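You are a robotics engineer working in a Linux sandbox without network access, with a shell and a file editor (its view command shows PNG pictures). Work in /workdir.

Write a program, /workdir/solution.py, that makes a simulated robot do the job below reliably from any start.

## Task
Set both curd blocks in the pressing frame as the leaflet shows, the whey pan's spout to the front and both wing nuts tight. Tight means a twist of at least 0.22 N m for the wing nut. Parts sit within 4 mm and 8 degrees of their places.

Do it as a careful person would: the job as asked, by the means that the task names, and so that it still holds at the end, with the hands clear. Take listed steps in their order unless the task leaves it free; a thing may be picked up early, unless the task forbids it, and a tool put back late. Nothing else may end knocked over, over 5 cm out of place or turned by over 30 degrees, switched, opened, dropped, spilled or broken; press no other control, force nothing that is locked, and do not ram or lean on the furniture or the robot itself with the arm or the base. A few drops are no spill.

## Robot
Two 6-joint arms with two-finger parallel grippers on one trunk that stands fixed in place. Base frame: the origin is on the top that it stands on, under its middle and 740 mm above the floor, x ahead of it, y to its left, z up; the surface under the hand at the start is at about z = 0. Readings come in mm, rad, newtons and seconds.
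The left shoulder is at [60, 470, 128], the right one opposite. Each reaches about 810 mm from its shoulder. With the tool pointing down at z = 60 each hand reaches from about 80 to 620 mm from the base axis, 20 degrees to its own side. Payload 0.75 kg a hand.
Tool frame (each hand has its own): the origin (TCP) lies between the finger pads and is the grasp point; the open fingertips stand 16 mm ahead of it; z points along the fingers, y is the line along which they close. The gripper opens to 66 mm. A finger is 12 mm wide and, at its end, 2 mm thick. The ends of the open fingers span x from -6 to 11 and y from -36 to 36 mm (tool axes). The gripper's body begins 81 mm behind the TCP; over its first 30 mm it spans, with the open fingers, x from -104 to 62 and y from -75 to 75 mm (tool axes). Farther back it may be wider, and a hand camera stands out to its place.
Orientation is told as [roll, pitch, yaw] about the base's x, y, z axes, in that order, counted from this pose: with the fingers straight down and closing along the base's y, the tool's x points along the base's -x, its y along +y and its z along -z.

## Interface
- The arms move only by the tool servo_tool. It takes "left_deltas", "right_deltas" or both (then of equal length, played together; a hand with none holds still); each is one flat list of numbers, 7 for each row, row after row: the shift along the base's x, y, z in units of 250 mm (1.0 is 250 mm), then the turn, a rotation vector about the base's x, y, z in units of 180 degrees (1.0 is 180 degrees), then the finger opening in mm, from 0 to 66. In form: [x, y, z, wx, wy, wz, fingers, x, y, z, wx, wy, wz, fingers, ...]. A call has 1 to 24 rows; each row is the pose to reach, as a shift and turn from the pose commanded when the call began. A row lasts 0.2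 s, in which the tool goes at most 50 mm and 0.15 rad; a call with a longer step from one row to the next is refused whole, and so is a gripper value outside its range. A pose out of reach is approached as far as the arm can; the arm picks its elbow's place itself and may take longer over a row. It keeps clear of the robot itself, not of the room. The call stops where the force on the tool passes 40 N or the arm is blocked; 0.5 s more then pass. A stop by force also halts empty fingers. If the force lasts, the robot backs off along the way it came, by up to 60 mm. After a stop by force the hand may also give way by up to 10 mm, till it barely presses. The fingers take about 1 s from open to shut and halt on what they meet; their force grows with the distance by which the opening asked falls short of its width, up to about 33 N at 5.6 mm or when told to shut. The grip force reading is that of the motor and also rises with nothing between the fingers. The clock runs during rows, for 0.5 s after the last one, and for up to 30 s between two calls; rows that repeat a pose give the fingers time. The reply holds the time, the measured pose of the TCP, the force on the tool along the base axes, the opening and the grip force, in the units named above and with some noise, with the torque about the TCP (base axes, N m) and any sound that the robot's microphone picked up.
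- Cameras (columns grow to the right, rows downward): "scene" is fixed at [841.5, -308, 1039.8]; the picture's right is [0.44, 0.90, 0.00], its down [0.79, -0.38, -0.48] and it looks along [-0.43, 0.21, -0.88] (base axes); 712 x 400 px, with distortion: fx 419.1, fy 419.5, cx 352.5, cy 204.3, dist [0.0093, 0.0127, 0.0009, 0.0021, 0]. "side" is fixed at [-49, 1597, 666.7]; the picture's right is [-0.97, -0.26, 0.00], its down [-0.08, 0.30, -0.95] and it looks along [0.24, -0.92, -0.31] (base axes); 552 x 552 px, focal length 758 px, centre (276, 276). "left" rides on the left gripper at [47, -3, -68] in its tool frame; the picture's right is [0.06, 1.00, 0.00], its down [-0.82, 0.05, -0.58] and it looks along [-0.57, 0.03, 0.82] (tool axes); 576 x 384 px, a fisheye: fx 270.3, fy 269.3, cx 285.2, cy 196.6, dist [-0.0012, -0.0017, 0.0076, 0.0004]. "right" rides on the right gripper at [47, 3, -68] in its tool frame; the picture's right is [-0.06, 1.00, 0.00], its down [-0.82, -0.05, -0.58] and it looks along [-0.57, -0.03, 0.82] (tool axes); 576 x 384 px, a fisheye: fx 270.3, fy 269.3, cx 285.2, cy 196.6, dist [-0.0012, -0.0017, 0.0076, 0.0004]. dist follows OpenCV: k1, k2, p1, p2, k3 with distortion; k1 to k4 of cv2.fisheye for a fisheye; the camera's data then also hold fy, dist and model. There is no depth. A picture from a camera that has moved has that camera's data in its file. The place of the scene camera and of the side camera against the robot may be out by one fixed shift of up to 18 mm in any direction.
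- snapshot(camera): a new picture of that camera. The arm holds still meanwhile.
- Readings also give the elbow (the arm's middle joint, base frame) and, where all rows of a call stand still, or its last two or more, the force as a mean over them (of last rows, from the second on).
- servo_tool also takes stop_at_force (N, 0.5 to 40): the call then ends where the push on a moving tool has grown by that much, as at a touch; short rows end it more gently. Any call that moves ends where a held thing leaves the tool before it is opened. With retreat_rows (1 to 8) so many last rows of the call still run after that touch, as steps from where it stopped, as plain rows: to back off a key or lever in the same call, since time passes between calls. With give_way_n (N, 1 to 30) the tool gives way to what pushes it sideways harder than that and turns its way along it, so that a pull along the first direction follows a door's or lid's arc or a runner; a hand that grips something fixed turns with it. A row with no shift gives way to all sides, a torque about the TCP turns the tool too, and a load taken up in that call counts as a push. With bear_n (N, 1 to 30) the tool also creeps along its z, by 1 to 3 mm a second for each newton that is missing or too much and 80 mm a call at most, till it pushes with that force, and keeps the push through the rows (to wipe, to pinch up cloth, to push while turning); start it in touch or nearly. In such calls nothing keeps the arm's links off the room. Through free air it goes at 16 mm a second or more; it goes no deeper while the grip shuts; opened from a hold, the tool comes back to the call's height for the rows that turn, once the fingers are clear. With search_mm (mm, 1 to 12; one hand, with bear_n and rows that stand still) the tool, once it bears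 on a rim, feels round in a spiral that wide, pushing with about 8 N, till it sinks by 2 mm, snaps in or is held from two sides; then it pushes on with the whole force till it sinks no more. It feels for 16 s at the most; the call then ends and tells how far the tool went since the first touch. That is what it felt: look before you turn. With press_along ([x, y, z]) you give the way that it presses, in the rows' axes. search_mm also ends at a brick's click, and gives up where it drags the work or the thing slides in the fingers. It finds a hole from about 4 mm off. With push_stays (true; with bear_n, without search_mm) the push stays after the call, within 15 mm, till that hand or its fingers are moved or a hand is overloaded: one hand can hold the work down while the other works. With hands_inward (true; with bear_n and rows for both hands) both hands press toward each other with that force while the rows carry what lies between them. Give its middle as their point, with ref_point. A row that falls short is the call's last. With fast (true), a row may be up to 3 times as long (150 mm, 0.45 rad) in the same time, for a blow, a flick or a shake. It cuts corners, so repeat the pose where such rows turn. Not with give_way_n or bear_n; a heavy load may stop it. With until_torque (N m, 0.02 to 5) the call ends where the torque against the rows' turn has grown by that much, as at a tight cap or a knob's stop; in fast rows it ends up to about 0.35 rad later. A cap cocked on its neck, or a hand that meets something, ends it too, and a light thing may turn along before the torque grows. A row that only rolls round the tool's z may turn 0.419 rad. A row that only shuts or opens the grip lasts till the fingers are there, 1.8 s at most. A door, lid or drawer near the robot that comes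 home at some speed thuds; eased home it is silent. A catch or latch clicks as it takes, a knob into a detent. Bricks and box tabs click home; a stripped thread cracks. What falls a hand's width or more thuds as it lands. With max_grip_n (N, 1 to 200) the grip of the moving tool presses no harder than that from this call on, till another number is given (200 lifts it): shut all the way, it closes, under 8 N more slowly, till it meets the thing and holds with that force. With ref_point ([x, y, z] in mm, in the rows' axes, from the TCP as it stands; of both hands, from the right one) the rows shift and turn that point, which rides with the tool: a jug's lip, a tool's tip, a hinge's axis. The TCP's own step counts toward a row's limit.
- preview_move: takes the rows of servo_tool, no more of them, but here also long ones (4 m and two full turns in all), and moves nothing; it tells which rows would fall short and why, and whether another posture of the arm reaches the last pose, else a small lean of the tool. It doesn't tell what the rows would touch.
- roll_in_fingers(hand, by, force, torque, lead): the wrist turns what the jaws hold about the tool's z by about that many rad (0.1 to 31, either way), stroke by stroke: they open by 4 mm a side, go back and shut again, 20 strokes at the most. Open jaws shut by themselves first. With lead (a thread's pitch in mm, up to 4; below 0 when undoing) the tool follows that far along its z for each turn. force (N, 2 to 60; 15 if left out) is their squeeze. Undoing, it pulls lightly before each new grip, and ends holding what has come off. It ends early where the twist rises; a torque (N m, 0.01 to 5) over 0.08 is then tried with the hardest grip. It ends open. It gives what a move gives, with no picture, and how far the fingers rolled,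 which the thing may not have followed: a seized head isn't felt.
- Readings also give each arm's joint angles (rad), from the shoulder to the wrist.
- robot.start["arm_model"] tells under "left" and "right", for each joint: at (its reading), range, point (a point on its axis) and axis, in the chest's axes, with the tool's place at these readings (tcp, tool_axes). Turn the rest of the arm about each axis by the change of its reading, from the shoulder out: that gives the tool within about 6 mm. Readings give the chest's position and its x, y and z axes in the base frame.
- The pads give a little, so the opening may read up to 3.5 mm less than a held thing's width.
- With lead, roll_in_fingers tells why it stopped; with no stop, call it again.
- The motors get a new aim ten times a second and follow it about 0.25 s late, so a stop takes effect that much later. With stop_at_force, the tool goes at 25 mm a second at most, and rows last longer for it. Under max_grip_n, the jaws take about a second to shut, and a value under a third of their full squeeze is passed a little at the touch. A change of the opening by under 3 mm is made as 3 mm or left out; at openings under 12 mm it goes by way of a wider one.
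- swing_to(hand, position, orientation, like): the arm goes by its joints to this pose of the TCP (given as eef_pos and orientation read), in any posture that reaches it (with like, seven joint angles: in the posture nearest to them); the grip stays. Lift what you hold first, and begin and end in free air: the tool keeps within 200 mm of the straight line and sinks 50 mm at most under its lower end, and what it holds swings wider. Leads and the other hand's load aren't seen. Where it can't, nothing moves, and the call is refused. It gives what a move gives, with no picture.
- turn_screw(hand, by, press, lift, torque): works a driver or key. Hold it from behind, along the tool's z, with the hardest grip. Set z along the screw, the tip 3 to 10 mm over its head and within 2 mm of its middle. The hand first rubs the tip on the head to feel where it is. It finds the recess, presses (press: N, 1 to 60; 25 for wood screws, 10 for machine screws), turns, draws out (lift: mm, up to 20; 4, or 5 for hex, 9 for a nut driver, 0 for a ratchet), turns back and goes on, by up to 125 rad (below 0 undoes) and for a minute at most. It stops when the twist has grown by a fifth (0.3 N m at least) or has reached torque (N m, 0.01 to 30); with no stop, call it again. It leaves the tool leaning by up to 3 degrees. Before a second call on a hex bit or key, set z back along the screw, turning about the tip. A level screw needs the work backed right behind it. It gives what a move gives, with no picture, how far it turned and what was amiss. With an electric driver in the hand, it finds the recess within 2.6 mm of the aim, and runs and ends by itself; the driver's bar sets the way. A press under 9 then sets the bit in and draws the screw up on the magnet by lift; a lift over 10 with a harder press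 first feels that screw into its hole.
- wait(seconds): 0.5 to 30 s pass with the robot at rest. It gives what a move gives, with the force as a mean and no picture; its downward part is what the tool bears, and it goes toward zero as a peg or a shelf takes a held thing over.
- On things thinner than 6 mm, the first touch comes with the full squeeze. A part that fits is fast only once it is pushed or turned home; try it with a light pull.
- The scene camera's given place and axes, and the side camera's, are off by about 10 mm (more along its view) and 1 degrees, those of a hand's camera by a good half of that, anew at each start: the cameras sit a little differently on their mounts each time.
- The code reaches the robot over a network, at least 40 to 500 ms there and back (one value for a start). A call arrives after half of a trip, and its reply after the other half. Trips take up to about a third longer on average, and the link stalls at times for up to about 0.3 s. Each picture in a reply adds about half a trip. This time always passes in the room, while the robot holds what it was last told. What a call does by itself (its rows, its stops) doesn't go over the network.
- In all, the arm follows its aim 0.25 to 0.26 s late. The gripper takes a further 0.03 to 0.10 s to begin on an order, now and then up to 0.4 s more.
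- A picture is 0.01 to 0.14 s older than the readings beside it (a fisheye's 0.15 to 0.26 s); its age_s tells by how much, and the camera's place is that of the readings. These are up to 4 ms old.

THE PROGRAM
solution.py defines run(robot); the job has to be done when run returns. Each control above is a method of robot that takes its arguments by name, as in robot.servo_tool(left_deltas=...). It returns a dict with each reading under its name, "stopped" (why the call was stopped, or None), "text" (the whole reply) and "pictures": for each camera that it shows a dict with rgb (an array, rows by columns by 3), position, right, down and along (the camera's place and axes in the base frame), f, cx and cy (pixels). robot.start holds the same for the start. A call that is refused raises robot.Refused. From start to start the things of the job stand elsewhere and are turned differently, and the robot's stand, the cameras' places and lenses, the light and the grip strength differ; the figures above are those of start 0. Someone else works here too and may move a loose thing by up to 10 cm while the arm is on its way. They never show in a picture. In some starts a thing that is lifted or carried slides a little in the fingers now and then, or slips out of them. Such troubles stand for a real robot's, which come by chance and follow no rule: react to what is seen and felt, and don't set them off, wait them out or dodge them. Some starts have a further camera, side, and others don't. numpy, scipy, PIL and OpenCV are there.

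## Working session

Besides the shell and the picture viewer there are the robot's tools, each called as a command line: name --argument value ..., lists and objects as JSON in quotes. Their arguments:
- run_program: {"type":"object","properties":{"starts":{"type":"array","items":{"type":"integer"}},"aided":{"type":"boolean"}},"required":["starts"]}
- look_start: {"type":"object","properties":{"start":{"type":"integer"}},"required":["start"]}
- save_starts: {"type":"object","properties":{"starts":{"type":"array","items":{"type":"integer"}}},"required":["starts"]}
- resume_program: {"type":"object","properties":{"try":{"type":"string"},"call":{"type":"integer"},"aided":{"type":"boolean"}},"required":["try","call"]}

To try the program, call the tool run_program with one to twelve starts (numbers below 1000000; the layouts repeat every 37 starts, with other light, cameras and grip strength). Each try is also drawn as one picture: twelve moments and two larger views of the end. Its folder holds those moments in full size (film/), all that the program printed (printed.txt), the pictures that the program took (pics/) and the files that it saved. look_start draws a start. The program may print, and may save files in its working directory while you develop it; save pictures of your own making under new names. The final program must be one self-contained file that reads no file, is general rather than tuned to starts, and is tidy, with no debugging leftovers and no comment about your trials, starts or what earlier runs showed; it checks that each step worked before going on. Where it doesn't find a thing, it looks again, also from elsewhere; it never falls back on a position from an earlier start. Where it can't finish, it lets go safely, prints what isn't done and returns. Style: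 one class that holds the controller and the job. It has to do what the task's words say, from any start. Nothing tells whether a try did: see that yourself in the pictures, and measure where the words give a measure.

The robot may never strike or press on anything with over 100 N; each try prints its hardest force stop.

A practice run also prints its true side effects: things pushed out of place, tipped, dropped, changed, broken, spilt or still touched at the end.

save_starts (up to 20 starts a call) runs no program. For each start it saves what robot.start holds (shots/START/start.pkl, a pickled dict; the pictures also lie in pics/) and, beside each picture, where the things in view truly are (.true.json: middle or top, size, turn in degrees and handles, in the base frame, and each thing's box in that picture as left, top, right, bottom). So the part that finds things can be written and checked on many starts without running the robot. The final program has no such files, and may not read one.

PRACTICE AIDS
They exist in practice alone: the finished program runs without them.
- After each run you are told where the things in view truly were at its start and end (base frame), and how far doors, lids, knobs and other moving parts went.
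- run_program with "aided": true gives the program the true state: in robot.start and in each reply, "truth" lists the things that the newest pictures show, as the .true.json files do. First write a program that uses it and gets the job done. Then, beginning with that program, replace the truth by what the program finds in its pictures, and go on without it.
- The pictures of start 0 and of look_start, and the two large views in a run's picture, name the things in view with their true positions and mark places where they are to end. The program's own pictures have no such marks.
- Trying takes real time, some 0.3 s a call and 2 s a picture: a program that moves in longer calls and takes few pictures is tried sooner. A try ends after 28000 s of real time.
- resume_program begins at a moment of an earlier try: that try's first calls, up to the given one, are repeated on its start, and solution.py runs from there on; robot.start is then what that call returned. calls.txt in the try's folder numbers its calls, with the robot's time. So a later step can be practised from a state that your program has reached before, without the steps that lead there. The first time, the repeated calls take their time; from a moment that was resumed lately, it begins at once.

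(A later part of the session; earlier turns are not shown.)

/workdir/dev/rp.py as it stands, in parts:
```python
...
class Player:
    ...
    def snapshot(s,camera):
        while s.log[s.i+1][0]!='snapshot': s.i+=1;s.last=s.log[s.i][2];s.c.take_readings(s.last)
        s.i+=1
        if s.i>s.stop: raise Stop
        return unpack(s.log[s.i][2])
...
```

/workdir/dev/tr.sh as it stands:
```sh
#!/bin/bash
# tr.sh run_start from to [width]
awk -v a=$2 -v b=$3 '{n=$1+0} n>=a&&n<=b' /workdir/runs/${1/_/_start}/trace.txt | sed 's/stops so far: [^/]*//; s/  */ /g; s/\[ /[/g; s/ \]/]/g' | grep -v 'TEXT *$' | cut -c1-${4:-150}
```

```bash
cd /workdir/dev; python look.py 023_19 401 409 397 459 s=1.6 cols=2; ./tr.sh 023_19 0 40 200 | grep -v glide | head -30; cat ../runs/023_start19/printed.txt | head -60
```

```text
 9 look r | 
 11 look r | le100 mo77 cu87 fo91
 13 look r | le88 mo99 mo100 cu91 cu94 fo97 sp100 nu75
 15 look r | le47 mo100 mo99 cu94 cu100 fo97 fo97 sp100 sp91 nu67 nu82
 17 look r | le83 cu92 cu100 fo95 nu71 nu90
 20 look l | fr82 le93 gu95 mo98 mo100 cu89 cu79 fo100 sp100
 22 look l | fr80 pa72 gu90 mo96 mo100 cu74 cu86 fo100 fo100 sp100 sp100 pa82 nu80 nu100
 24 look l | fr96 le80 pa80 gu98 pa100
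 26 look l | fr91 pa97 gu99 pa100 pa100
 28 look l | fr100 le90 pa97 ba100 gu99 fo94 pa100 pa86 nu90
28 frame [376. 7.9] -0
28 CHECKPOINT pan
28 TAKE pan left tilt 16 cost 1.4 lean 0 to 0 [283.3 291.8 0.]
 30 look l pan sup 0.91 rel [-94.1 283.2 -20.1] lean 0.1 yaw -11.0 | fr100 le100 pa91 ba100 gu98 mo76 cu100 cu0 fo91 fo100 sp97 nu90 nu94
 32 look l pan sup 0.78 rel [-94.2 283.1 -20.] lean 0.2 yaw -11.1 | fr100 pa78 ba100 gu97 fo82 fo97 sp90 nu100 nu92
 34 fingers 0 -> 2.4 F [1.8 0.8 7.4]
 36 look l pan sup 0.85 rel [-92.5 282.6 13.1] lean 1.5 yaw -11.6 inhand [0.4 -0.3 -0.1] [-0.6 1.9 0.] | pa85 ba100 gu97
36 PUT [-26.6 20.2 -9.3 8.1]
 39 look l pan sup 0.90 rel [3.7 -4.5 216.9] lean 12.2 yaw 1.3 inhand [0.5 -0.2 -0.2] [-0.4 2.2 -0.1] | le55 pa90 mo100 sp100
Not done, as there is no place to put the bar down. Not in place: bar, nut, nut. Wing nuts not tight: 2.
calls 624 cpu 132 12 0
```

View /workdir/tmp/look.png

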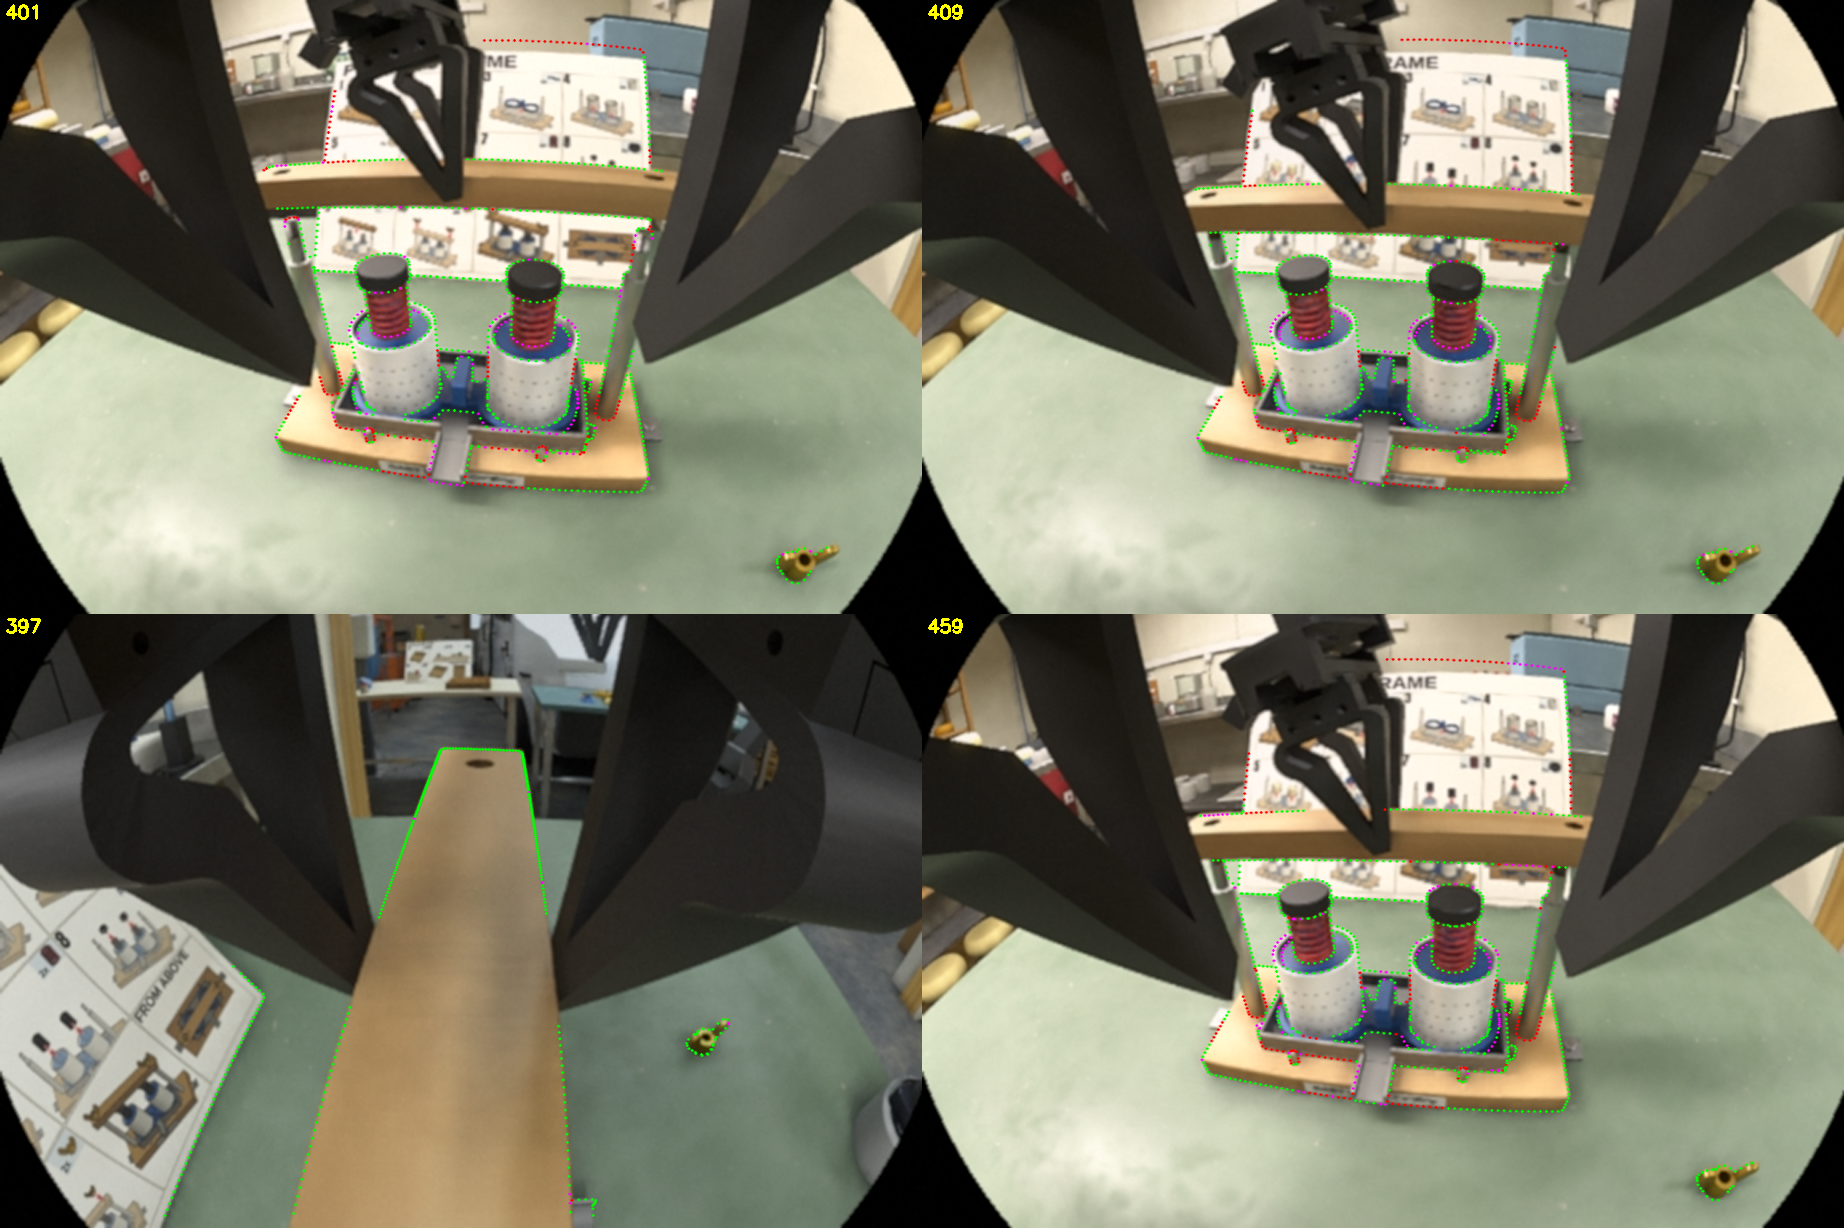

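```bash
cd /workdir; cat > solution.py <<'E'
import json
def run(robot):
    for cam in ('right','left'):
        r=robot.snapshot(camera=cam)
        for t in r['truth']:
            if any(k in t.get('name','') for k in ('bar','frame','press')): print(cam,json.dumps(t)[:400])
E
head -5 runs/023_start19/calls.txt | cut -c1-200; sed -n 405,412p runs/023_start19/calls.txt | cut -c1-100; grep -n "search_mm" -l dev/*.py tmp/src_v*/*.py
```

```text
1 0.9 s swing_to
2 3.7 s servo_tool
3 3.9 s snapshot
4 5.1 s swing_to
5 8.7 s servo_tool
405 777.7 s snapshot
406 780.0 s servo_tool
407 780.3 s snapshot
408 783.5 s servo_tool
409 783.8 s snapshot
410 786.6 s servo_tool
411 787.0 s snapshot
412 789.2 s servo_tool
```

resume_program --try "023_start19" --call 409 --aided true

```text
start 19: the program ran to its end; ended at 785 s after 2 calls; force stops 0; side effects: bp bar is still touched; picture: runs/024_start19/film.png
truly, at the start (base frame, mm): whey pan middle [260.0, 296.0, 9.0], turned -101.0 degrees; mould guide middle [443.0, 234.0, 15.0], turned -65.0 degrees; baby mould middle [520.0, -255.0, 33.0], turned 115.0 degrees; curd block middle [394.0, -198.0, 23.0], turned -60.0 degrees; mould follower middle [244.0, 43.0, 18.0], turned -92.0 degrees; press spring middle [216.0, -347.0, 20.0], turned 70.0 degrees; spring pad middle [282.0, 488.0, 9.0], turned 94.0 degrees; baby mould middle [691.0, -349.0, 33.0], turned 17.0 degrees; curd block middle [418.0, -342.0, 23.0], turned -92.0 degrees; mould follower middle [289.0, -379.0, 18.0], turned -177.0 degrees; press spring middle [628.0, -278.0, 20.0], turned 67.0 degrees; spring pad middle [444.0, 471.0, 9.0], turned 142.0 degrees; pressing bar middle [551.0, 279.0, 9.0], turned -90.0 degrees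; wing nut middle [175.0, -140.0, 13.0], turned 22.0 degrees; wing nut middle [240.0, -232.0, 13.0], turned -91.0 degrees; leaflet middle [683.0, 34.0, 133.0], turned -91.0 degrees
truly, at the end (base frame, mm): whey pan middle [354.0, 9.0, 29.0], turned -90.0 degrees; mould guide middle [370.0, 10.0, 39.0], turned -90.0 degrees; baby mould middle [370.0, 57.0, 57.0], turned 145.0 degrees; curd block middle [368.0, 58.0, 51.0], turned -14.0 degrees; mould follower middle [370.0, 57.0, 92.0], turned -76.0 degrees; press spring middle [370.0, -37.0, 106.0], turned 99.0 degrees; spring pad middle [369.0, 58.0, 127.0], turned 33.0 degrees; baby mould middle [370.0, -38.0, 57.0], turned -29.0 degrees; curd block middle [370.0, -40.0, 51.0], turned -60.0 degrees; mould follower middle [371.0, -38.0, 92.0], turned -133.0 degrees; press spring middle [370.0, 58.0, 106.0], turned 112.0 degrees; spring pad middle [370.0, -37.0, 127.0], turned 128.0 degrees; pressing bar middle [369.0, 8.0, 176.0], turned -90.0 degrees; wing nut middle [175.0, -140.0, 13.0], turned 22.0 degrees; wing nut middle [240.0, -232.0, 13.0], turned -91.0 degrees; leaflet middle [683.0, 34.0, 133.0], turned -91.0 degrees
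right {"name": "press spring", "centre": [370.0, -37.0, 106.0], "size": [29.0, 28.0, 40.0], "yaw": 99.0, "tilt": 0, "foot_top_z": [86.0, 126.0]}
right {"name": "press spring", "centre": [370.0, 58.0, 106.0], "size": [29.0, 28.0, 40.0], "yaw": 112.0, "tilt": 0, "foot_top_z": [86.0, 126.0]}
right {"name": "pressing bar", "centre": [369.0, 8.0, 176.0], "size": [256.0, 36.0, 18.0], "yaw": -90.0, "tilt": 0, "foot_top_z": [167.0, 185.0]}
left {"name": "press spring", "centre": [370.0, -37.0, 106.0], "size": [29.0, 28.0, 40.0], "yaw": 99.0, "tilt": 0, "foot_top_z": [86.0, 126.0]}
left {"name": "press spring", "centre": [370.0, 58.0, 106.0], "size": [29.0, 28.0, 40.0], "yaw": 112.0, "tilt": 0, "foot_top_z": [86.0, 126.0]}
left {"name": "pressing bar", "centre": [369.0, 8.0, 176.0], "size": [256.0, 36.0, 18.0], "yaw": -90.0, "tilt": 0, "foot_top_z": [167.0, 185.0]}
```

```bash
cd /workdir/dev; ./tr.sh 023_19 497 640 130 | grep -v glide | awk 'NR<22 || NR>52' | uniq | head -50; python look.py 023_19 511 520 s=1.6 cols=2
```

```text
 497 look r bar sup 1.00 rel [-177.5 110.8 -136.3] lean 0.0 yaw -0.5 | fr54 ba100
 499 fingers 0 -> 35.2 F [-0.4 -2.6 5.1]
 501 look r bar sup 1.00 rel [-178.3 109.7 -105.1] lean 0.2 yaw -0.5 inhand [-0.1 0.1 -0.4] [0. -0.1 -0.4] | fr55 ba100
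501 PUT [-24.1 18.6 -4.8 6.9]
 503 look r bar sup 0.41 rel [0.2 -2.3 123.8] lean 2.0 yaw -0.7 inhand [-2.5 -0. -0.2] [0. -1.2 -0.3] | le66 ba41
 507 look l bar sup 0.87 rel [1. -0.4 48.4] lean 0.9 yaw -0.2 inhand [-3.5 0. 0.3] [-0. -0.9 -0.4] | fr82 le60 pa66 ba87 gu84 mo90
 509 look l bar sup 0.82 rel [1.1 -0. 33.6] lean 0.4 yaw -0.2 inhand [-3.6 0. 0.3] [-0.1 -0.9 -0.4] | fr82 le51 pa68 ba82 gu80 mo8
 511 look l bar sup 0.80 rel [0.7 -0.6 31.6] lean 0.4 yaw -0.3 inhand [-3.7 0. 0.3] [-0.1 -0.9 -0.4] | fr82 le55 pa64 ba80 gu79 mo
 513 look l bar sup 0.78 rel [1. -0.5 33.2] lean 0.3 yaw -0.1 inhand [-3.7 0. 0.3] [-0.1 -0.9 -0.4] | fr82 le51 pa67 ba78 gu83 mo8
 515 look l bar sup 0.83 rel [0.6 -1.1 35.7] lean 0.4 yaw -0.2 inhand [-3.7 0. 0.3] [-0.1 -0.9 -0.4] | fr82 le54 pa65 ba83 gu82 mo
 517 look l bar sup 0.79 rel [-0.2 -0.4 32.6] lean 0.3 yaw -0.1 inhand [-3.7 0. 0.3] [-0.1 -0.9 -0.4] | fr82 le53 pa67 ba79 gu80 m
 519 look l bar sup 0.82 rel [0.2 -0.1 35.4] lean 0.2 yaw -0.0 inhand [-3.7 0. 0.3] [-0.1 -0.9 -0.4] | fr82 le53 pa69 ba82 gu81 mo
 521 look l bar sup 0.83 rel [0.8 -1.1 30.3] lean 0.8 yaw 0.5 inhand [-3.5 0. 0.2] [-0.1 -1. -0.3] | fr82 le53 pa66 ba83 gu84 mo85
 523 look l bar sup 0.84 rel [1.2 -1.8 30.1] lean 0.7 yaw 0.4 inhand [-3.4 0.1 0.2] [-0.1 -1. -0.2] | fr82 le51 pa66 ba84 gu82 mo8
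 525 look l bar sup 0.82 rel [-0.1 -0.9 34.1] lean 0.6 yaw -0.2 inhand [-3.3 0.1 0.2] [-0.1 -1. -0.2] | fr82 le54 pa67 ba82 gu82 m
 527 look l bar sup 0.80 rel [0.2 -0.7 35.4] lean 0.3 yaw -0.1 inhand [-3.2 0.1 0.2] [-0.1 -1. -0.2] | fr82 le53 pa67 ba80 gu82 mo
 529 look l bar sup 0.83 rel [0.6 -0.5 35.] lean 0.4 yaw -0.1 inhand [-3.2 0.1 0.2] [-0.1 -1. -0.2] | fr82 le50 pa62 ba83 gu82 mo9
 531 look l bar sup 0.85 rel [0.1 -0.8 33.3] lean 0.2 yaw 0.0 inhand [-3.1 0.1 0.1] [-0.1 -1. -0.2] | fr82 le51 pa65 ba85 gu78 mo9
 533 look l bar sup 0.83 rel [0.2 -0.8 33.4] lean 0.2 yaw -0.2 inhand [-3.1 0.1 0.1] [-0.1 -1. -0.2] | fr82 le53 pa65 ba83 gu81 mo
 535 look l bar sup 0.83 rel [0.4 -0.5 34.4] lean 0.3 yaw -0.1 inhand [-3.1 0.2 0.1] [-0.1 -1. -0.2] | fr82 le53 pa68 ba83 gu79 mo
 537 look l bar sup 0.85 rel [0.5 -0.6 34.3] lean 0.2 yaw -0.0 inhand [-3.1 0.2 0.1] [-0.1 -1. -0.2] | fr80 le53 pa63 ba85 gu81 mo
 601 look l bar sup 0.76 rel [1.3 -0.5 36.3] lean 0.2 yaw 0.1 inhand [0.2 1.1 -1.] [-0.2 -1.4 0.2] | fr81 le55 pa67 ba76 gu82 mo79
 603 look l bar sup 0.83 rel [1.3 -0.3 33.2] lean 0.2 yaw 0.1 inhand [0.3 1.1 -1.1] [-0.2 -1.4 0.2] | fr81 le55 pa67 ba83 gu79 mo8
 605 look l bar sup 0.84 rel [1.7 -1.1 33.] lean 0.4 yaw 0.1 inhand [0.3 1.1 -1.1] [-0.2 -1.4 0.2] | fr82 le55 pa64 ba84 gu80 mo81
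 607 look l bar sup 0.80 rel [1.2 0.3 29.6] lean 0.8 yaw 0.1 inhand [0.4 1.2 -1.1] [-0.2 -1.4 0.2] | fr81 le54 pa67 ba80 gu78 mo82
 609 look l bar sup 0.81 rel [0.7 -0.1 29.2] lean 0.6 yaw 0.3 inhand [0.5 1.2 -1.1] [-0.2 -1.5 0.3] | fr81 le55 pa67 ba81 gu79 mo7
609 put failed bar
609 PUT [-23.6 17.5 -4.1 5.9]
609 put failed bar
609 PUT [-23.6 17.5 -4.1 5.9]
609 put failed bar
609 PUT [-23.6 17.5 -4.1 5.9]
609 put failed bar
609 PUT [-23.6 17.5 -4.1 5.9]
609 put failed bar
609 PUT [-23.6 17.5 -4.1 5.9]
609 put failed bar
609 PUT [-23.6 17.5 -4.1 5.9]
609 put failed bar
609 PUT [-23.6 17.5 -4.1 5.9]
609 put failed bar
609 PUT [-23.6 17.5 -4.1 5.9]
609 put failed bar
609 PUT [-23.6 17.5 -4.1 5.9]
609 put failed bar
609 PUT [-23.6 17.5 -4.1 5.9]
609 put failed bar
609 PUT [-23.6 17.5 -4.1 5.9]
609 put failed bar
609 PUT [-23.6 17.5 -4.1 5.9]
```

View /workdir/tmp/look.png

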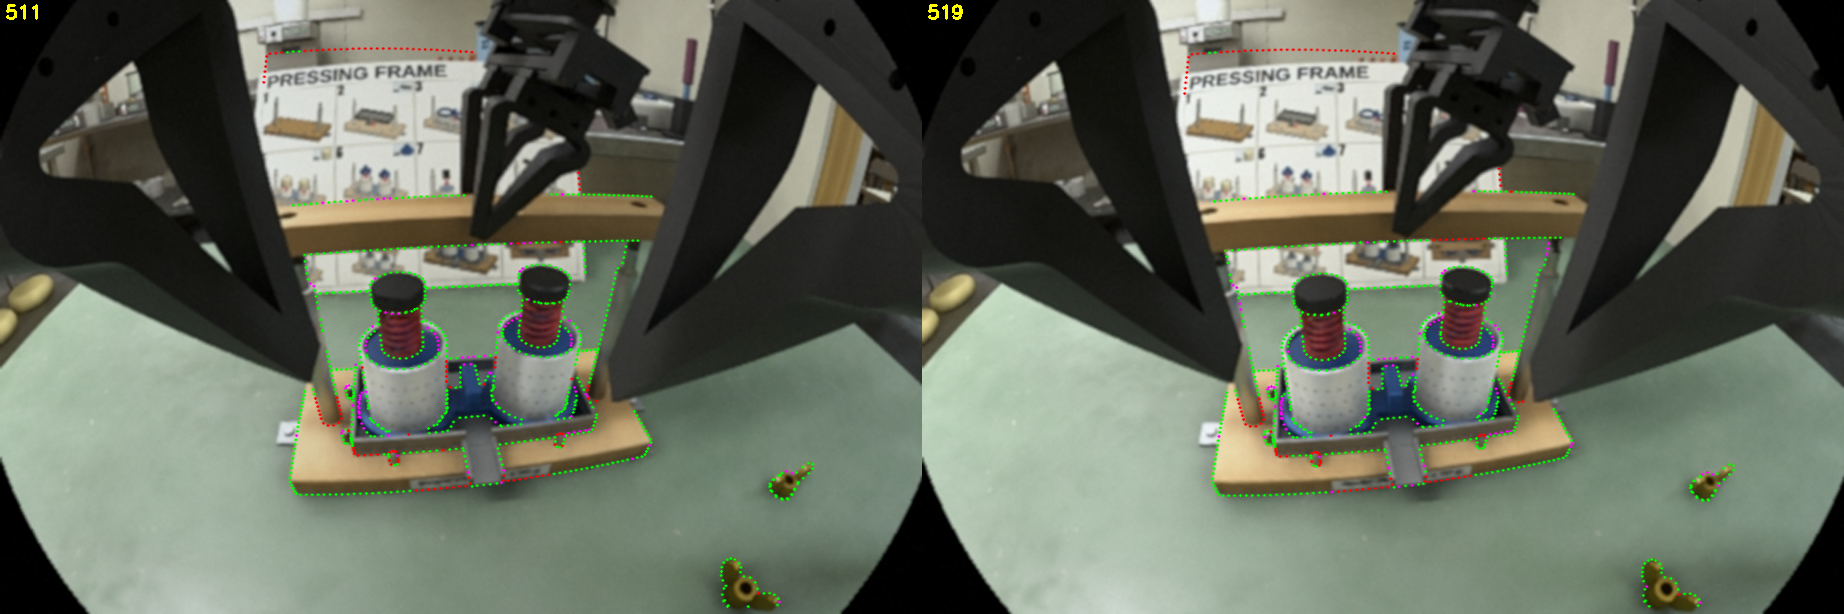

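```bash
cd /workdir/dev; cat look.py; cat rp.py; for r in 11 12 13 15 16 18 21 22 23 25; do a=$(grep "TAKE bar" ../runs/023_start$r/trace.txt | tail -1 | awk '{print $1}'); b=$(grep "TAKE nut" ../runs/023_start$r/trace.txt | head -1 | awk '{print $1}'); echo == $r; ./tr.sh 023_$r $a $b 125 | grep "look" | awk 'NR>4' | cut -d' ' -f2-4,6-20 | tail -7; done 2>&1 | head -90
```

```text
# python look.py run n1 n2 ... [s=scale] [crop=x0,y0,x1,y1] : draws the fits of these looks
from viz import *
import sys,glob
opt=dict(a.split('=') for a in sys.argv[2:] if '=' in a);sc=float(opt.get('s',1));ims=[]
for a in [a for a in sys.argv[1:] if '=' not in a]:
    if '_' in a:
        run='/workdir/runs/'+a.replace('_','_start');log=pickle.load(open(run+'/log.pkl','rb'));notes,pts=pickle.load(open(run+'/notes.pkl','rb'));first=max(pts)-(len(log)-1);continue
    n=int(a)
    while log[n-first][0]!='snapshot': n-=1
    name,kw,rep=log[n-first];im=unpack(rep)['pictures'][kw['camera']]['rgb']
    if sc!=1: im=cv2.resize(im,None,fx=sc,fy=sc,interpolation=cv2.INTER_CUBIC)
    if n in notes and 'raw' not in opt:
        for kind,sup,px,found,nor,score in notes[n]['out']:
            for u,w,d in zip(px,score,((px-found)*nor).sum(1)): cv2.circle(im,tuple(int(x) for x in((u+.5)*sc-.5)*8),6,(255,0,0) if w<.25 else (0,255,0) if abs(d)<1 else (255,0,255),-1,cv2.LINE_AA,3)
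    im=np.ascontiguousarray(im[::-1,::-1])
    if 'crop' in opt: x0,y0,x1,y1=(int(int(v)*sc) for v in opt['crop'].split(','));im=np.ascontiguousarray(im[y0:y1,x0:x1])
    cv2.putText(im,str(n),(5,18),0,.6,(255,255,0),2);ims.append(im)
save('look',tile(ims,int(opt.get('cols',2 if len(ims)>1 else 1))))
# tolerant replay of a recorded run from one of its checkpoints
from viz import *
import glob,sys
class Stop(Exception): pass
class Player:
    class Refused(Exception): pass
    def __init__(s,log,i,stop): s.log,s.i,s.stop=log,i,stop;s.last=next(r for n,k,r in log[i::-1] if n!='snapshot');s.c=None
    def snapshot(s,camera):
        while s.log[s.i+1][0]!='snapshot': s.i+=1;s.last=s.log[s.i][2];s.c.take_readings(s.last)
        s.i+=1
        if s.i>s.stop: raise Stop
        return unpack(s.log[s.i][2])
    def move(s,**k):
        if s.i+1>s.stop: raise Stop
        if s.log[s.i+1][0]!='snapshot': s.i+=1;s.last=s.log[s.i][2]
        return s.last
    servo_tool=swing_to=move
def points(run): return pickle.load(open('/workdir/runs/'+run.replace('_','_start')+'/notes.pkl','rb'))[1]
def restore(run,call,stop=10**6,cls=CurdPress):
    d=run.replace('_','_start');log=readlog(d);pts=points(run)
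    c=cls.__new__(cls);c.__dict__.update(pickle.loads(pts[call]));c.robot=Player(log,call,stop);c.robot.c=c
    for t in c.things: t.shape=SHAPES[t.kind]
    return c
def trace(run): return open('/workdir/runs/'+run.replace('_','_start')+'/trace.txt').read().split('\n')
def marks(run,kind): return [int(l.split()[0]) for l in trace(run) if l.endswith('CHECKPOINT '+kind)]
def seat_args(c,kind):
    I=c.installed;k=sum(t.kind==kind for t in I);of=lambda n:[t for t in I if t.kind==n]
    if kind=='pan': return c.frame,shift(z=20)
    if kind=='guide': return I[0],shift(z=4)
    if kind=='mould': return I[1],shift(y=(RING_Y,-RING_Y)[k])
    if kind=='curd': return of('mould')[k],shift(z=4)
    if kind=='follower': return of('mould')[k],shift(z=50)
    if kind=='spring': return of('follower')[k],shift(z=12)
    if kind=='pad': return of('spring')[k],shift(z=32)
    if kind=='bar': return c.frame,shift(z=SHOULDER_Z)
    return c.frame,shift(0,SIDES[k]*STUD_Y,STUD_TOP-3)
== 11
355 look r sup 0.96 rel [-0.4 0.4 48.3] lean 0.5 yaw 0.2 inhand [-0.9 0. -0.4] [-0.5
357 look r sup 0.95 rel [0.2 -0.6 35.9] lean 0.3 yaw -0.1 inhand [-1. 0. -0.3] [-0.4
359 look r sup 0.92 rel [-0.6 0.7 34.2] lean 0.1 yaw 0.3 inhand [-0.9 0. -0.3] [-0.4
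361 look r sup 0.92 rel [-0.6 0.6 34.] lean 0.2 yaw -0.1 inhand [-0.9 0. -0.4] [-0.4
363 look r sup 0.93 rel [-0.4 0.4 33.9] lean 0.2 yaw -0.0 inhand [-0.8 0. -0.4] [-0.4
365 look r sup 0.90 rel [-0. 0.3 25.] lean 0.3 yaw 0.1 inhand [-0.8 0. -0.4] [-0.3
371 look l sup 0.99 rel [-0.4 0.6 0.2] lean 0.1 yaw -0.0 | fr99 le100 pa97 ba99
== 12
354 look l sup 1.00 rel [-0.3 1. 90.1] lean 0.7 yaw -0.0 inhand [-1.7 -0. 0.8] [0.
357 look r sup 0.96 rel [0.9 -1. 46.1] lean 0.1 yaw 0.2 inhand [-2.3 -0. 0.6] [0.1
359 look r sup 0.78 rel [0.5 0.9 37.4] lean 0.1 yaw 0.1 inhand [-2.3 -0. 0.6] [0.1
361 look r sup 0.79 rel [-0.1 1. 35.8] lean 0.1 yaw -0.1 inhand [-2.4 -0. 0.5] [0.1
363 look r sup 0.85 rel [-0. 0.3 33.8] lean 0.1 yaw -0.2 inhand [-2.4 -0. 0.5] [0.1
365 look r sup 0.82 rel [-0.4 0.4 25.9] lean 0.2 yaw 0.0 inhand [-2.4 -0. 0.5] [0.1
369 look l sup 0.97 rel [-0.3 1.3 0.1] lean 0.1 yaw -0.2 | fr94 pa88 ba97 mo6
== 13
333 look r sup 0.85 rel [-0.1 0.4 34.4] lean 0.1 yaw -0.1 inhand [-1.9 0. 0.5] [-0.4
335 look r sup 0.78 rel [-0.6 0.4 33.9] lean 0.2 yaw -0.1 inhand [-1.8 0. 0.6] [-0.4
337 look r sup 0.78 rel [-0.6 0.9 34.1] lean 0.2 yaw -0.2 inhand [-1.8 0. 0.6] [-0.5
339 look r sup 0.86 rel [0.6 0.2 38.1] lean 0.3 yaw 0.1 inhand [-1.7 0. 0.7] [-0.5
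341 look r sup 0.85 rel [-0. 0.6 34.7] lean 0.2 yaw -0.1 inhand [-1.6 0. 0.7] [-0.5
343 look r sup 0.92 rel [-0.3 0.3 25.1] lean 0.2 yaw -0.3 inhand [-1.6 0. 0.7] [-0.5
347 look l sup 0.99 rel [0.5 0.3 0.1] lean 0.2 yaw 0.1 | fr99 le100 pa92 ba99
== 15
385 look r sup 0.92 rel [0.1 -0. 32.6] lean 0.2 yaw 0.2 inhand [0.4 0.1 -1.] [-0.3
387 look r sup 0.93 rel [0.6 -0.5 36.7] lean 0.2 yaw 0.2 inhand [0.4 0.1 -1.] [-0.3
389 look r sup 0.94 rel [-0.5 -0.5 35.5] lean 0.1 yaw -0.1 inhand [0.5 0. -1.] [-0.3
391 look r sup 0.93 rel [0.4 -0.3 33.7] lean 0.2 yaw -0.1 inhand [0.5 0. -1.] [-0.3
393 look r sup 0.90 rel [-0.7 -0.6 35.1] lean 0.2 yaw -0.0 inhand [0.6 0. -1.1] [-0.3
395 look r sup 0.89 rel [0.2 -0.5 25.9] lean 0.0 yaw -0.2 inhand [0.6 0. -1.1] [-0.3
400 look l sup 1.00 rel [-0.4 -0.7 0.2] lean 0.1 yaw 0.1 | fr99 le100 pa93 ba100
== 16
381 look r sup 0.92 rel [-0.8 -0.7 46.9] lean 0.1 yaw 0.1 inhand [-0.2 -0. 0.5] [0.
383 look r sup 0.85 rel [0.4 0.1 38.1] lean 0.4 yaw -0.1 inhand [-0.2 -0. 0.5] [0.1
385 look r sup 0.81 rel [0.4 0.7 33.2] lean 0.2 yaw -0.1 inhand [-0.2 -0. 0.5] [0.1
387 look r sup 0.75 rel [-0.2 0.5 34.1] lean 0.3 yaw -0.1 inhand [-0.2 -0. 0.5] [0.1
389 look r sup 0.90 rel [0.7 0.6 23.9] lean 0.3 yaw 0.1 inhand [-0.2 -0.1 0.5] [0.1
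395 look l sup 0.99 rel [0.7 0.5 9.2] lean 4.3 yaw 0.1 | fr100 le87 pa87 ba99
397 look l sup 0.63 rel [-0.1 0.2 0.1] lean 0.0 yaw -0.3 | fr98 le90 pa61 ba63
== 18
401 look r sup 0.91 rel [0.2 0.4 34.3] lean 0.1 yaw 0.1 inhand [-0.2 -0.1 0.8] [-0.2
403 look r sup 0.91 rel [0.8 0.1 33.8] lean 0.2 yaw 0.1 inhand [-0.2 -0.1 0.8] [-0.1
405 look r sup 0.93 rel [0.1 -0.1 33.4] lean 0.2 yaw -0.2 inhand [-0.2 -0. 0.8] [-0.1
407 look r sup 0.91 rel [0.1 0. 33.7] lean 0.2 yaw -0.2 inhand [-0.1 -0. 0.7] [-0.1
409 look r sup 0.94 rel [0. 0.1 36.2] lean 0.3 yaw 0.3 inhand [-0.1 -0. 0.7] [-0.1
411 look r sup 0.82 rel [0.3 0.5 21.7] lean 0.1 yaw 0.1 inhand [-0.1 -0. 0.7] [-0.1
416 look l sup 1.00 rel [0.3 0.3 0.4] lean 0.1 yaw -0.3 | fr99 le100 pa96 ba100
== 21
336 look r sup 0.87 rel [0.3 -0.5 38.4] lean 0.3 yaw 0.1 inhand [-1.8 -0. 0.7] [0.2
338 look r sup 0.84 rel [0.3 0.2 36.7] lean 0.1 yaw 0.1 inhand [-1.8 -0. 0.7] [0.2
340 look r sup 0.81 rel [-0.8 -0. 33.7] lean 0.2 yaw -0.2 inhand [-1.7 -0. 0.8] [0.2
342 look r sup 0.83 rel [0.4 -0.8 35.8] lean 0.2 yaw 0.1 inhand [-1.7 -0. 0.8] [0.2
344 look r sup 0.82 rel [0.5 -0.5 35.5] lean 0.2 yaw 0.1 inhand [-1.7 -0. 0.8] [0.2
346 look r sup 0.88 rel [0.4 0.4 24.9] lean 0.1 yaw -0.1 inhand [-1.7 -0.1 0.7] [0.2
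353 look l sup 0.94 rel [-0. -1.1 0.1] lean 0.2 yaw 0.4 | fr99 le100 pa93 ba94
== 22
381 look r sup 0.84 rel [-0.3 1.4 34.6] lean 0.3 yaw -0.0 inhand [-0.9 -0.1 2.1] [-0.1
383 look r sup 0.85 rel [0.1 0.9 35.2] lean 0.2 yaw 0.0 inhand [-1. -0.1 2.1] [-0.1
385 look r sup 0.81 rel [0.7 0.4 34.8] lean 0.1 yaw 0.1 inhand [-1. -0.1 2.1] [-0.1
387 look r sup 0.82 rel [0.8 0.4 34.] lean 0.3 yaw -0.2 inhand [-1. -0.1 2.1] [-0.1
389 look r sup 0.94 rel [-0.7 0.1 31.] lean 0.1 yaw 0.1 inhand [-0.9 -0.1 2.1] [-0.1
391 look r sup 0.89 rel [0.1 1.5 22.3] lean 0.2 yaw -0.1 inhand [-1. -0.1 2.1] [-0.1
397 look l sup 0.77 rel [1.2 0.1 0.1] lean 0.0 yaw 0.4 | fr95 pa89 ba77 gu66
== 23
405 look l sup 0.88 rel [0.9 -1.4 35.1] lean 0.1 yaw 0.1 inhand [-0.2 0. 3.2] [-0.7
407 look l sup 0.88 rel [-0.3 0.5 35.5] lean 0.2 yaw 0.2 inhand [-0.2 0. 3.2] [-0.7
409 look l sup 0.85 rel [-0.6 0.3 33.5] lean 0.1 yaw -0.1 inhand [-0.2 0. 3.2] [-0.7
411 look l sup 0.91 rel [-0.5 -0.5 34.2] lean 0.2 yaw -0.1 inhand [-0.2 0. 3.2] [-0.7
413 look l sup 0.83 rel [1. -0.7 32.7] lean 0.1 yaw -0.2 inhand [-0.1 0. 3.2] [-0.8
415 look l sup 0.89 rel [0.5 -0.2 27.9] lean 0.1 yaw 0.1 inhand [-0.2 0. 3.2] [-0.8
421 look r sup 1.00 rel [-0.1 1.2 0.1] lean 0.0 yaw 0.1 | fr94 le100 pa71 ba100
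== 25
366 look l sup 0.98 rel [2.6 -1.9 93.1] lean 0.6 yaw 0.1 inhand [-0.2 -0.1 -0.6] [-0.4
370 look r sup 0.88 rel [-0.9 0.7 48.1] lean 0.5 yaw -0.1 inhand [-0.2 -0. -0.6] [-0.5
372 look r sup 0.98 rel [0.3 0.3 39.7] lean 0.3 yaw 0.1 inhand [-0.2 -0. -0.6] [-0.5
374 look r sup 0.99 rel [-0. 0. 36.3] lean 0.3 yaw -0.2 inhand [-0. -0. -0.6] [-0.5
376 look r sup 0.99 rel [0.5 -0.6 23.8] lean 0.2 yaw 0.0 inhand [0. -0. -0.6] [-0.5
381 look l sup 0.98 rel [0.5 0. 0.2] lean 0.0 yaw 0.1 | fr98 le100 pa89 ba98
```

```bash
cd /workdir/dev; cat t36.py; ./tr.sh 023_20 0 100 150 | grep -v glide | head -40; python look.py 023_20 11 13 15 17 20 22 24 26 28 cols=3
```

```text
# survey replay: python t36.py run_start [show list] | python t36.py 019 012
from viz import *
import common,sys,glob
def replay(run,show=False):
    st=int(run.split('start')[1]);log=readlog(run);r=Fake(unpack(log[0][2]));c=CurdPress(r);tr=common.truth(st%37);ims={};t0=time.time();low=[]
    V={'left':[],'right':[]};last=None
    for n,(name,kw,rep) in enumerate(log):
        if name!='snapshot': last=rep
        elif log[n-1][0]!='snapshot' and n<30: V[kw['camera']].append((n,last,rep))
    left,right=c.arms;old=int(run[:3])<22
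    def at(arm,v): c.take_readings(v[1]);r.rep=unpack(v[2])
    for arm in c.arms:
        at(arm,V[arm.side][0]);arm.calibrated=c.calibrate_fingers(c.take_picture(arm))
        if not arm.calibrated: print('fingers fail')
    c.doubt[right.offset.start,right.offset.start]=0
    for arm,vs in((right,V['right'][:5] if old else V['right'][1:6]),(left,V['left'][4::-1] if old else V['left'][1:6])):
      if arm is left: c.loosen_waist(right)
      for v in vs:
        at(arm,v);n=v[0]
        sh=c.look(arm);sup=[o.support for o in sh.seen.values() if o.count>12];txt=' '.join('%s%.0f'%(o.item.kind[:2],o.support*100) for o in sh.seen.values());c.discover(sh)
        if sup: low.append(np.mean(sup))
        if show: ims[n]=draw(c,sh);print(n,arm.side[0],txt,'||',errors(c,tr),'\n     ',np.degrees(c.state[arm.offset]).round(1),c.state[arm.camera.block][:3].round(1))
    E=[]
    for t in c.known():
        m=carry(c.pose_of(t),t.shape.middle);x=[np.array(x['centre']) for x in tr if KIND.get(x['name'])==t.kind]
        if x: E.append((min(np.linalg.norm((m-y)[:2]) for y in x),t.kind))
    tp=[true_pose(t)[1] for t in tr if t['name']=='whey pan']
    print(run,'%.0fs'%(time.time()-t0),'low %.2f'%min(low),'worst',' '.join('%s%.0f'%(k[:3],e) for e,k in sorted(E)[::-1][:3]),'| missing',[t.kind for t in c.things if t.trust<1],'pan %.0f votes %.0f'%(np.degrees(wrapped(heading(c.pose_of(c.pan))-heading(tp[0]))),c.pan.votes) if tp and c.pan.base is not None else '',flush=True)
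    return c,ims
if __name__=='__main__':
    if len(sys.argv)>1 and '_' in sys.argv[1]:
        c,ims=replay(sys.argv[1].replace('_','_start'),True)
        if len(sys.argv)>2: save('look',tile([ims[int(k)] for k in sys.argv[2].split(',')],2))
    else:
        from multiprocessing import Pool
        def f(run): replay(run)
        runs=[x.split('/')[-1] for p in sys.argv[1:] for x in sorted(glob.glob('/workdir/runs/'+p+'*'))]
        with Pool(2) as P: P.map(f,runs,1)
 9 look r | 
 11 look r | mo65 cu82 sp92 nu87
 13 look r | mo90 cu94 cu95 fo100 sp100 sp100
 15 look r | mo100 cu88 fo100 fo100 sp87 sp100 nu55 nu81
 17 look r | mo100 mo86 cu96 cu96 sp92 sp100 pa45 nu73 nu58
 20 look l | mo81 mo92 cu79 cu97 fo100 sp100 pa74 nu92
 22 look l | fr75 gu80 mo89 cu89 fo96 sp100 nu86 nu93
 24 look l | fr90 pa99 ba100 gu94 mo99 cu84
 26 look l | fr97 pa100 ba100 gu98 mo100 pa89 pa100
 28 look l | fr97 pa88 ba100 gu96 pa93 pa100 nu84
 30 look l | fr88 pa80 ba93 gu74 mo83 fo94 sp100 pa100
 32 look l | fr97 pa86 ba99 gu91 mo81 mo98 cu85 cu100 fo100 sp100 pa92 nu91
 34 look l | fr100 ba92 gu97 pa100
 36 look l | fr89 pa84 ba100 gu100 pa100
 38 look l | fr82 pa96 ba100 gu94 mo86 cu88 cu92 fo100 pa80 pa95
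 41 look r | fr94 mo100 mo85 cu100 cu85 fo100 sp100 sp100 nu76
 43 look r | fr71 pa52 ba100 gu67 mo100 mo78 cu100 cu94 fo88 fo93 sp100 sp100 pa100 pa83 nu94 nu81
 45 look r | fr67 cu92 cu86 fo100 sp88
 47 look r | mo36 cu70 fo100 sp100
 49 look r | fr68 ba97 mo94 mo86 cu85 cu93 fo100 fo100 sp100 nu86
 52 look l | fr100 pa92 ba100 gu94 pa88 pa100 nu81
 54 look l | fr100 pa100 ba100 gu97 mo100 pa62 pa100
 56 look l | fr94 pa99 ba99 gu95 mo99 cu94 pa83 pa100
 58 look l | fr68 pa75 ba100 gu81 mo97 cu97 fo86 fo96 sp100 pa100 nu90 nu96
 60 look l | fr65 pa97 ba100 gu93 mo100 mo100 cu85 cu88 fo100 sp83 pa70 nu100
 63 look r | pa79 mo100 cu96 cu91 fo100 sp100 sp87 nu83 nu75
 65 look r | fr50 mo74 mo97 cu90 cu74 sp90 nu92
 67 look r | fr95 mo91 mo95 cu96 cu95 fo100 fo91 sp100 sp100
 69 look r | fr53 pa53 ba99 gu79 mo100 cu88 fo100 fo100 sp88 sp100 pa94 nu57 nu97
 71 look r | fr50 ba85 gu76 mo100 mo91 cu85 cu90 sp94 sp100 nu77 nu60
72 CHECKPOINT end
```

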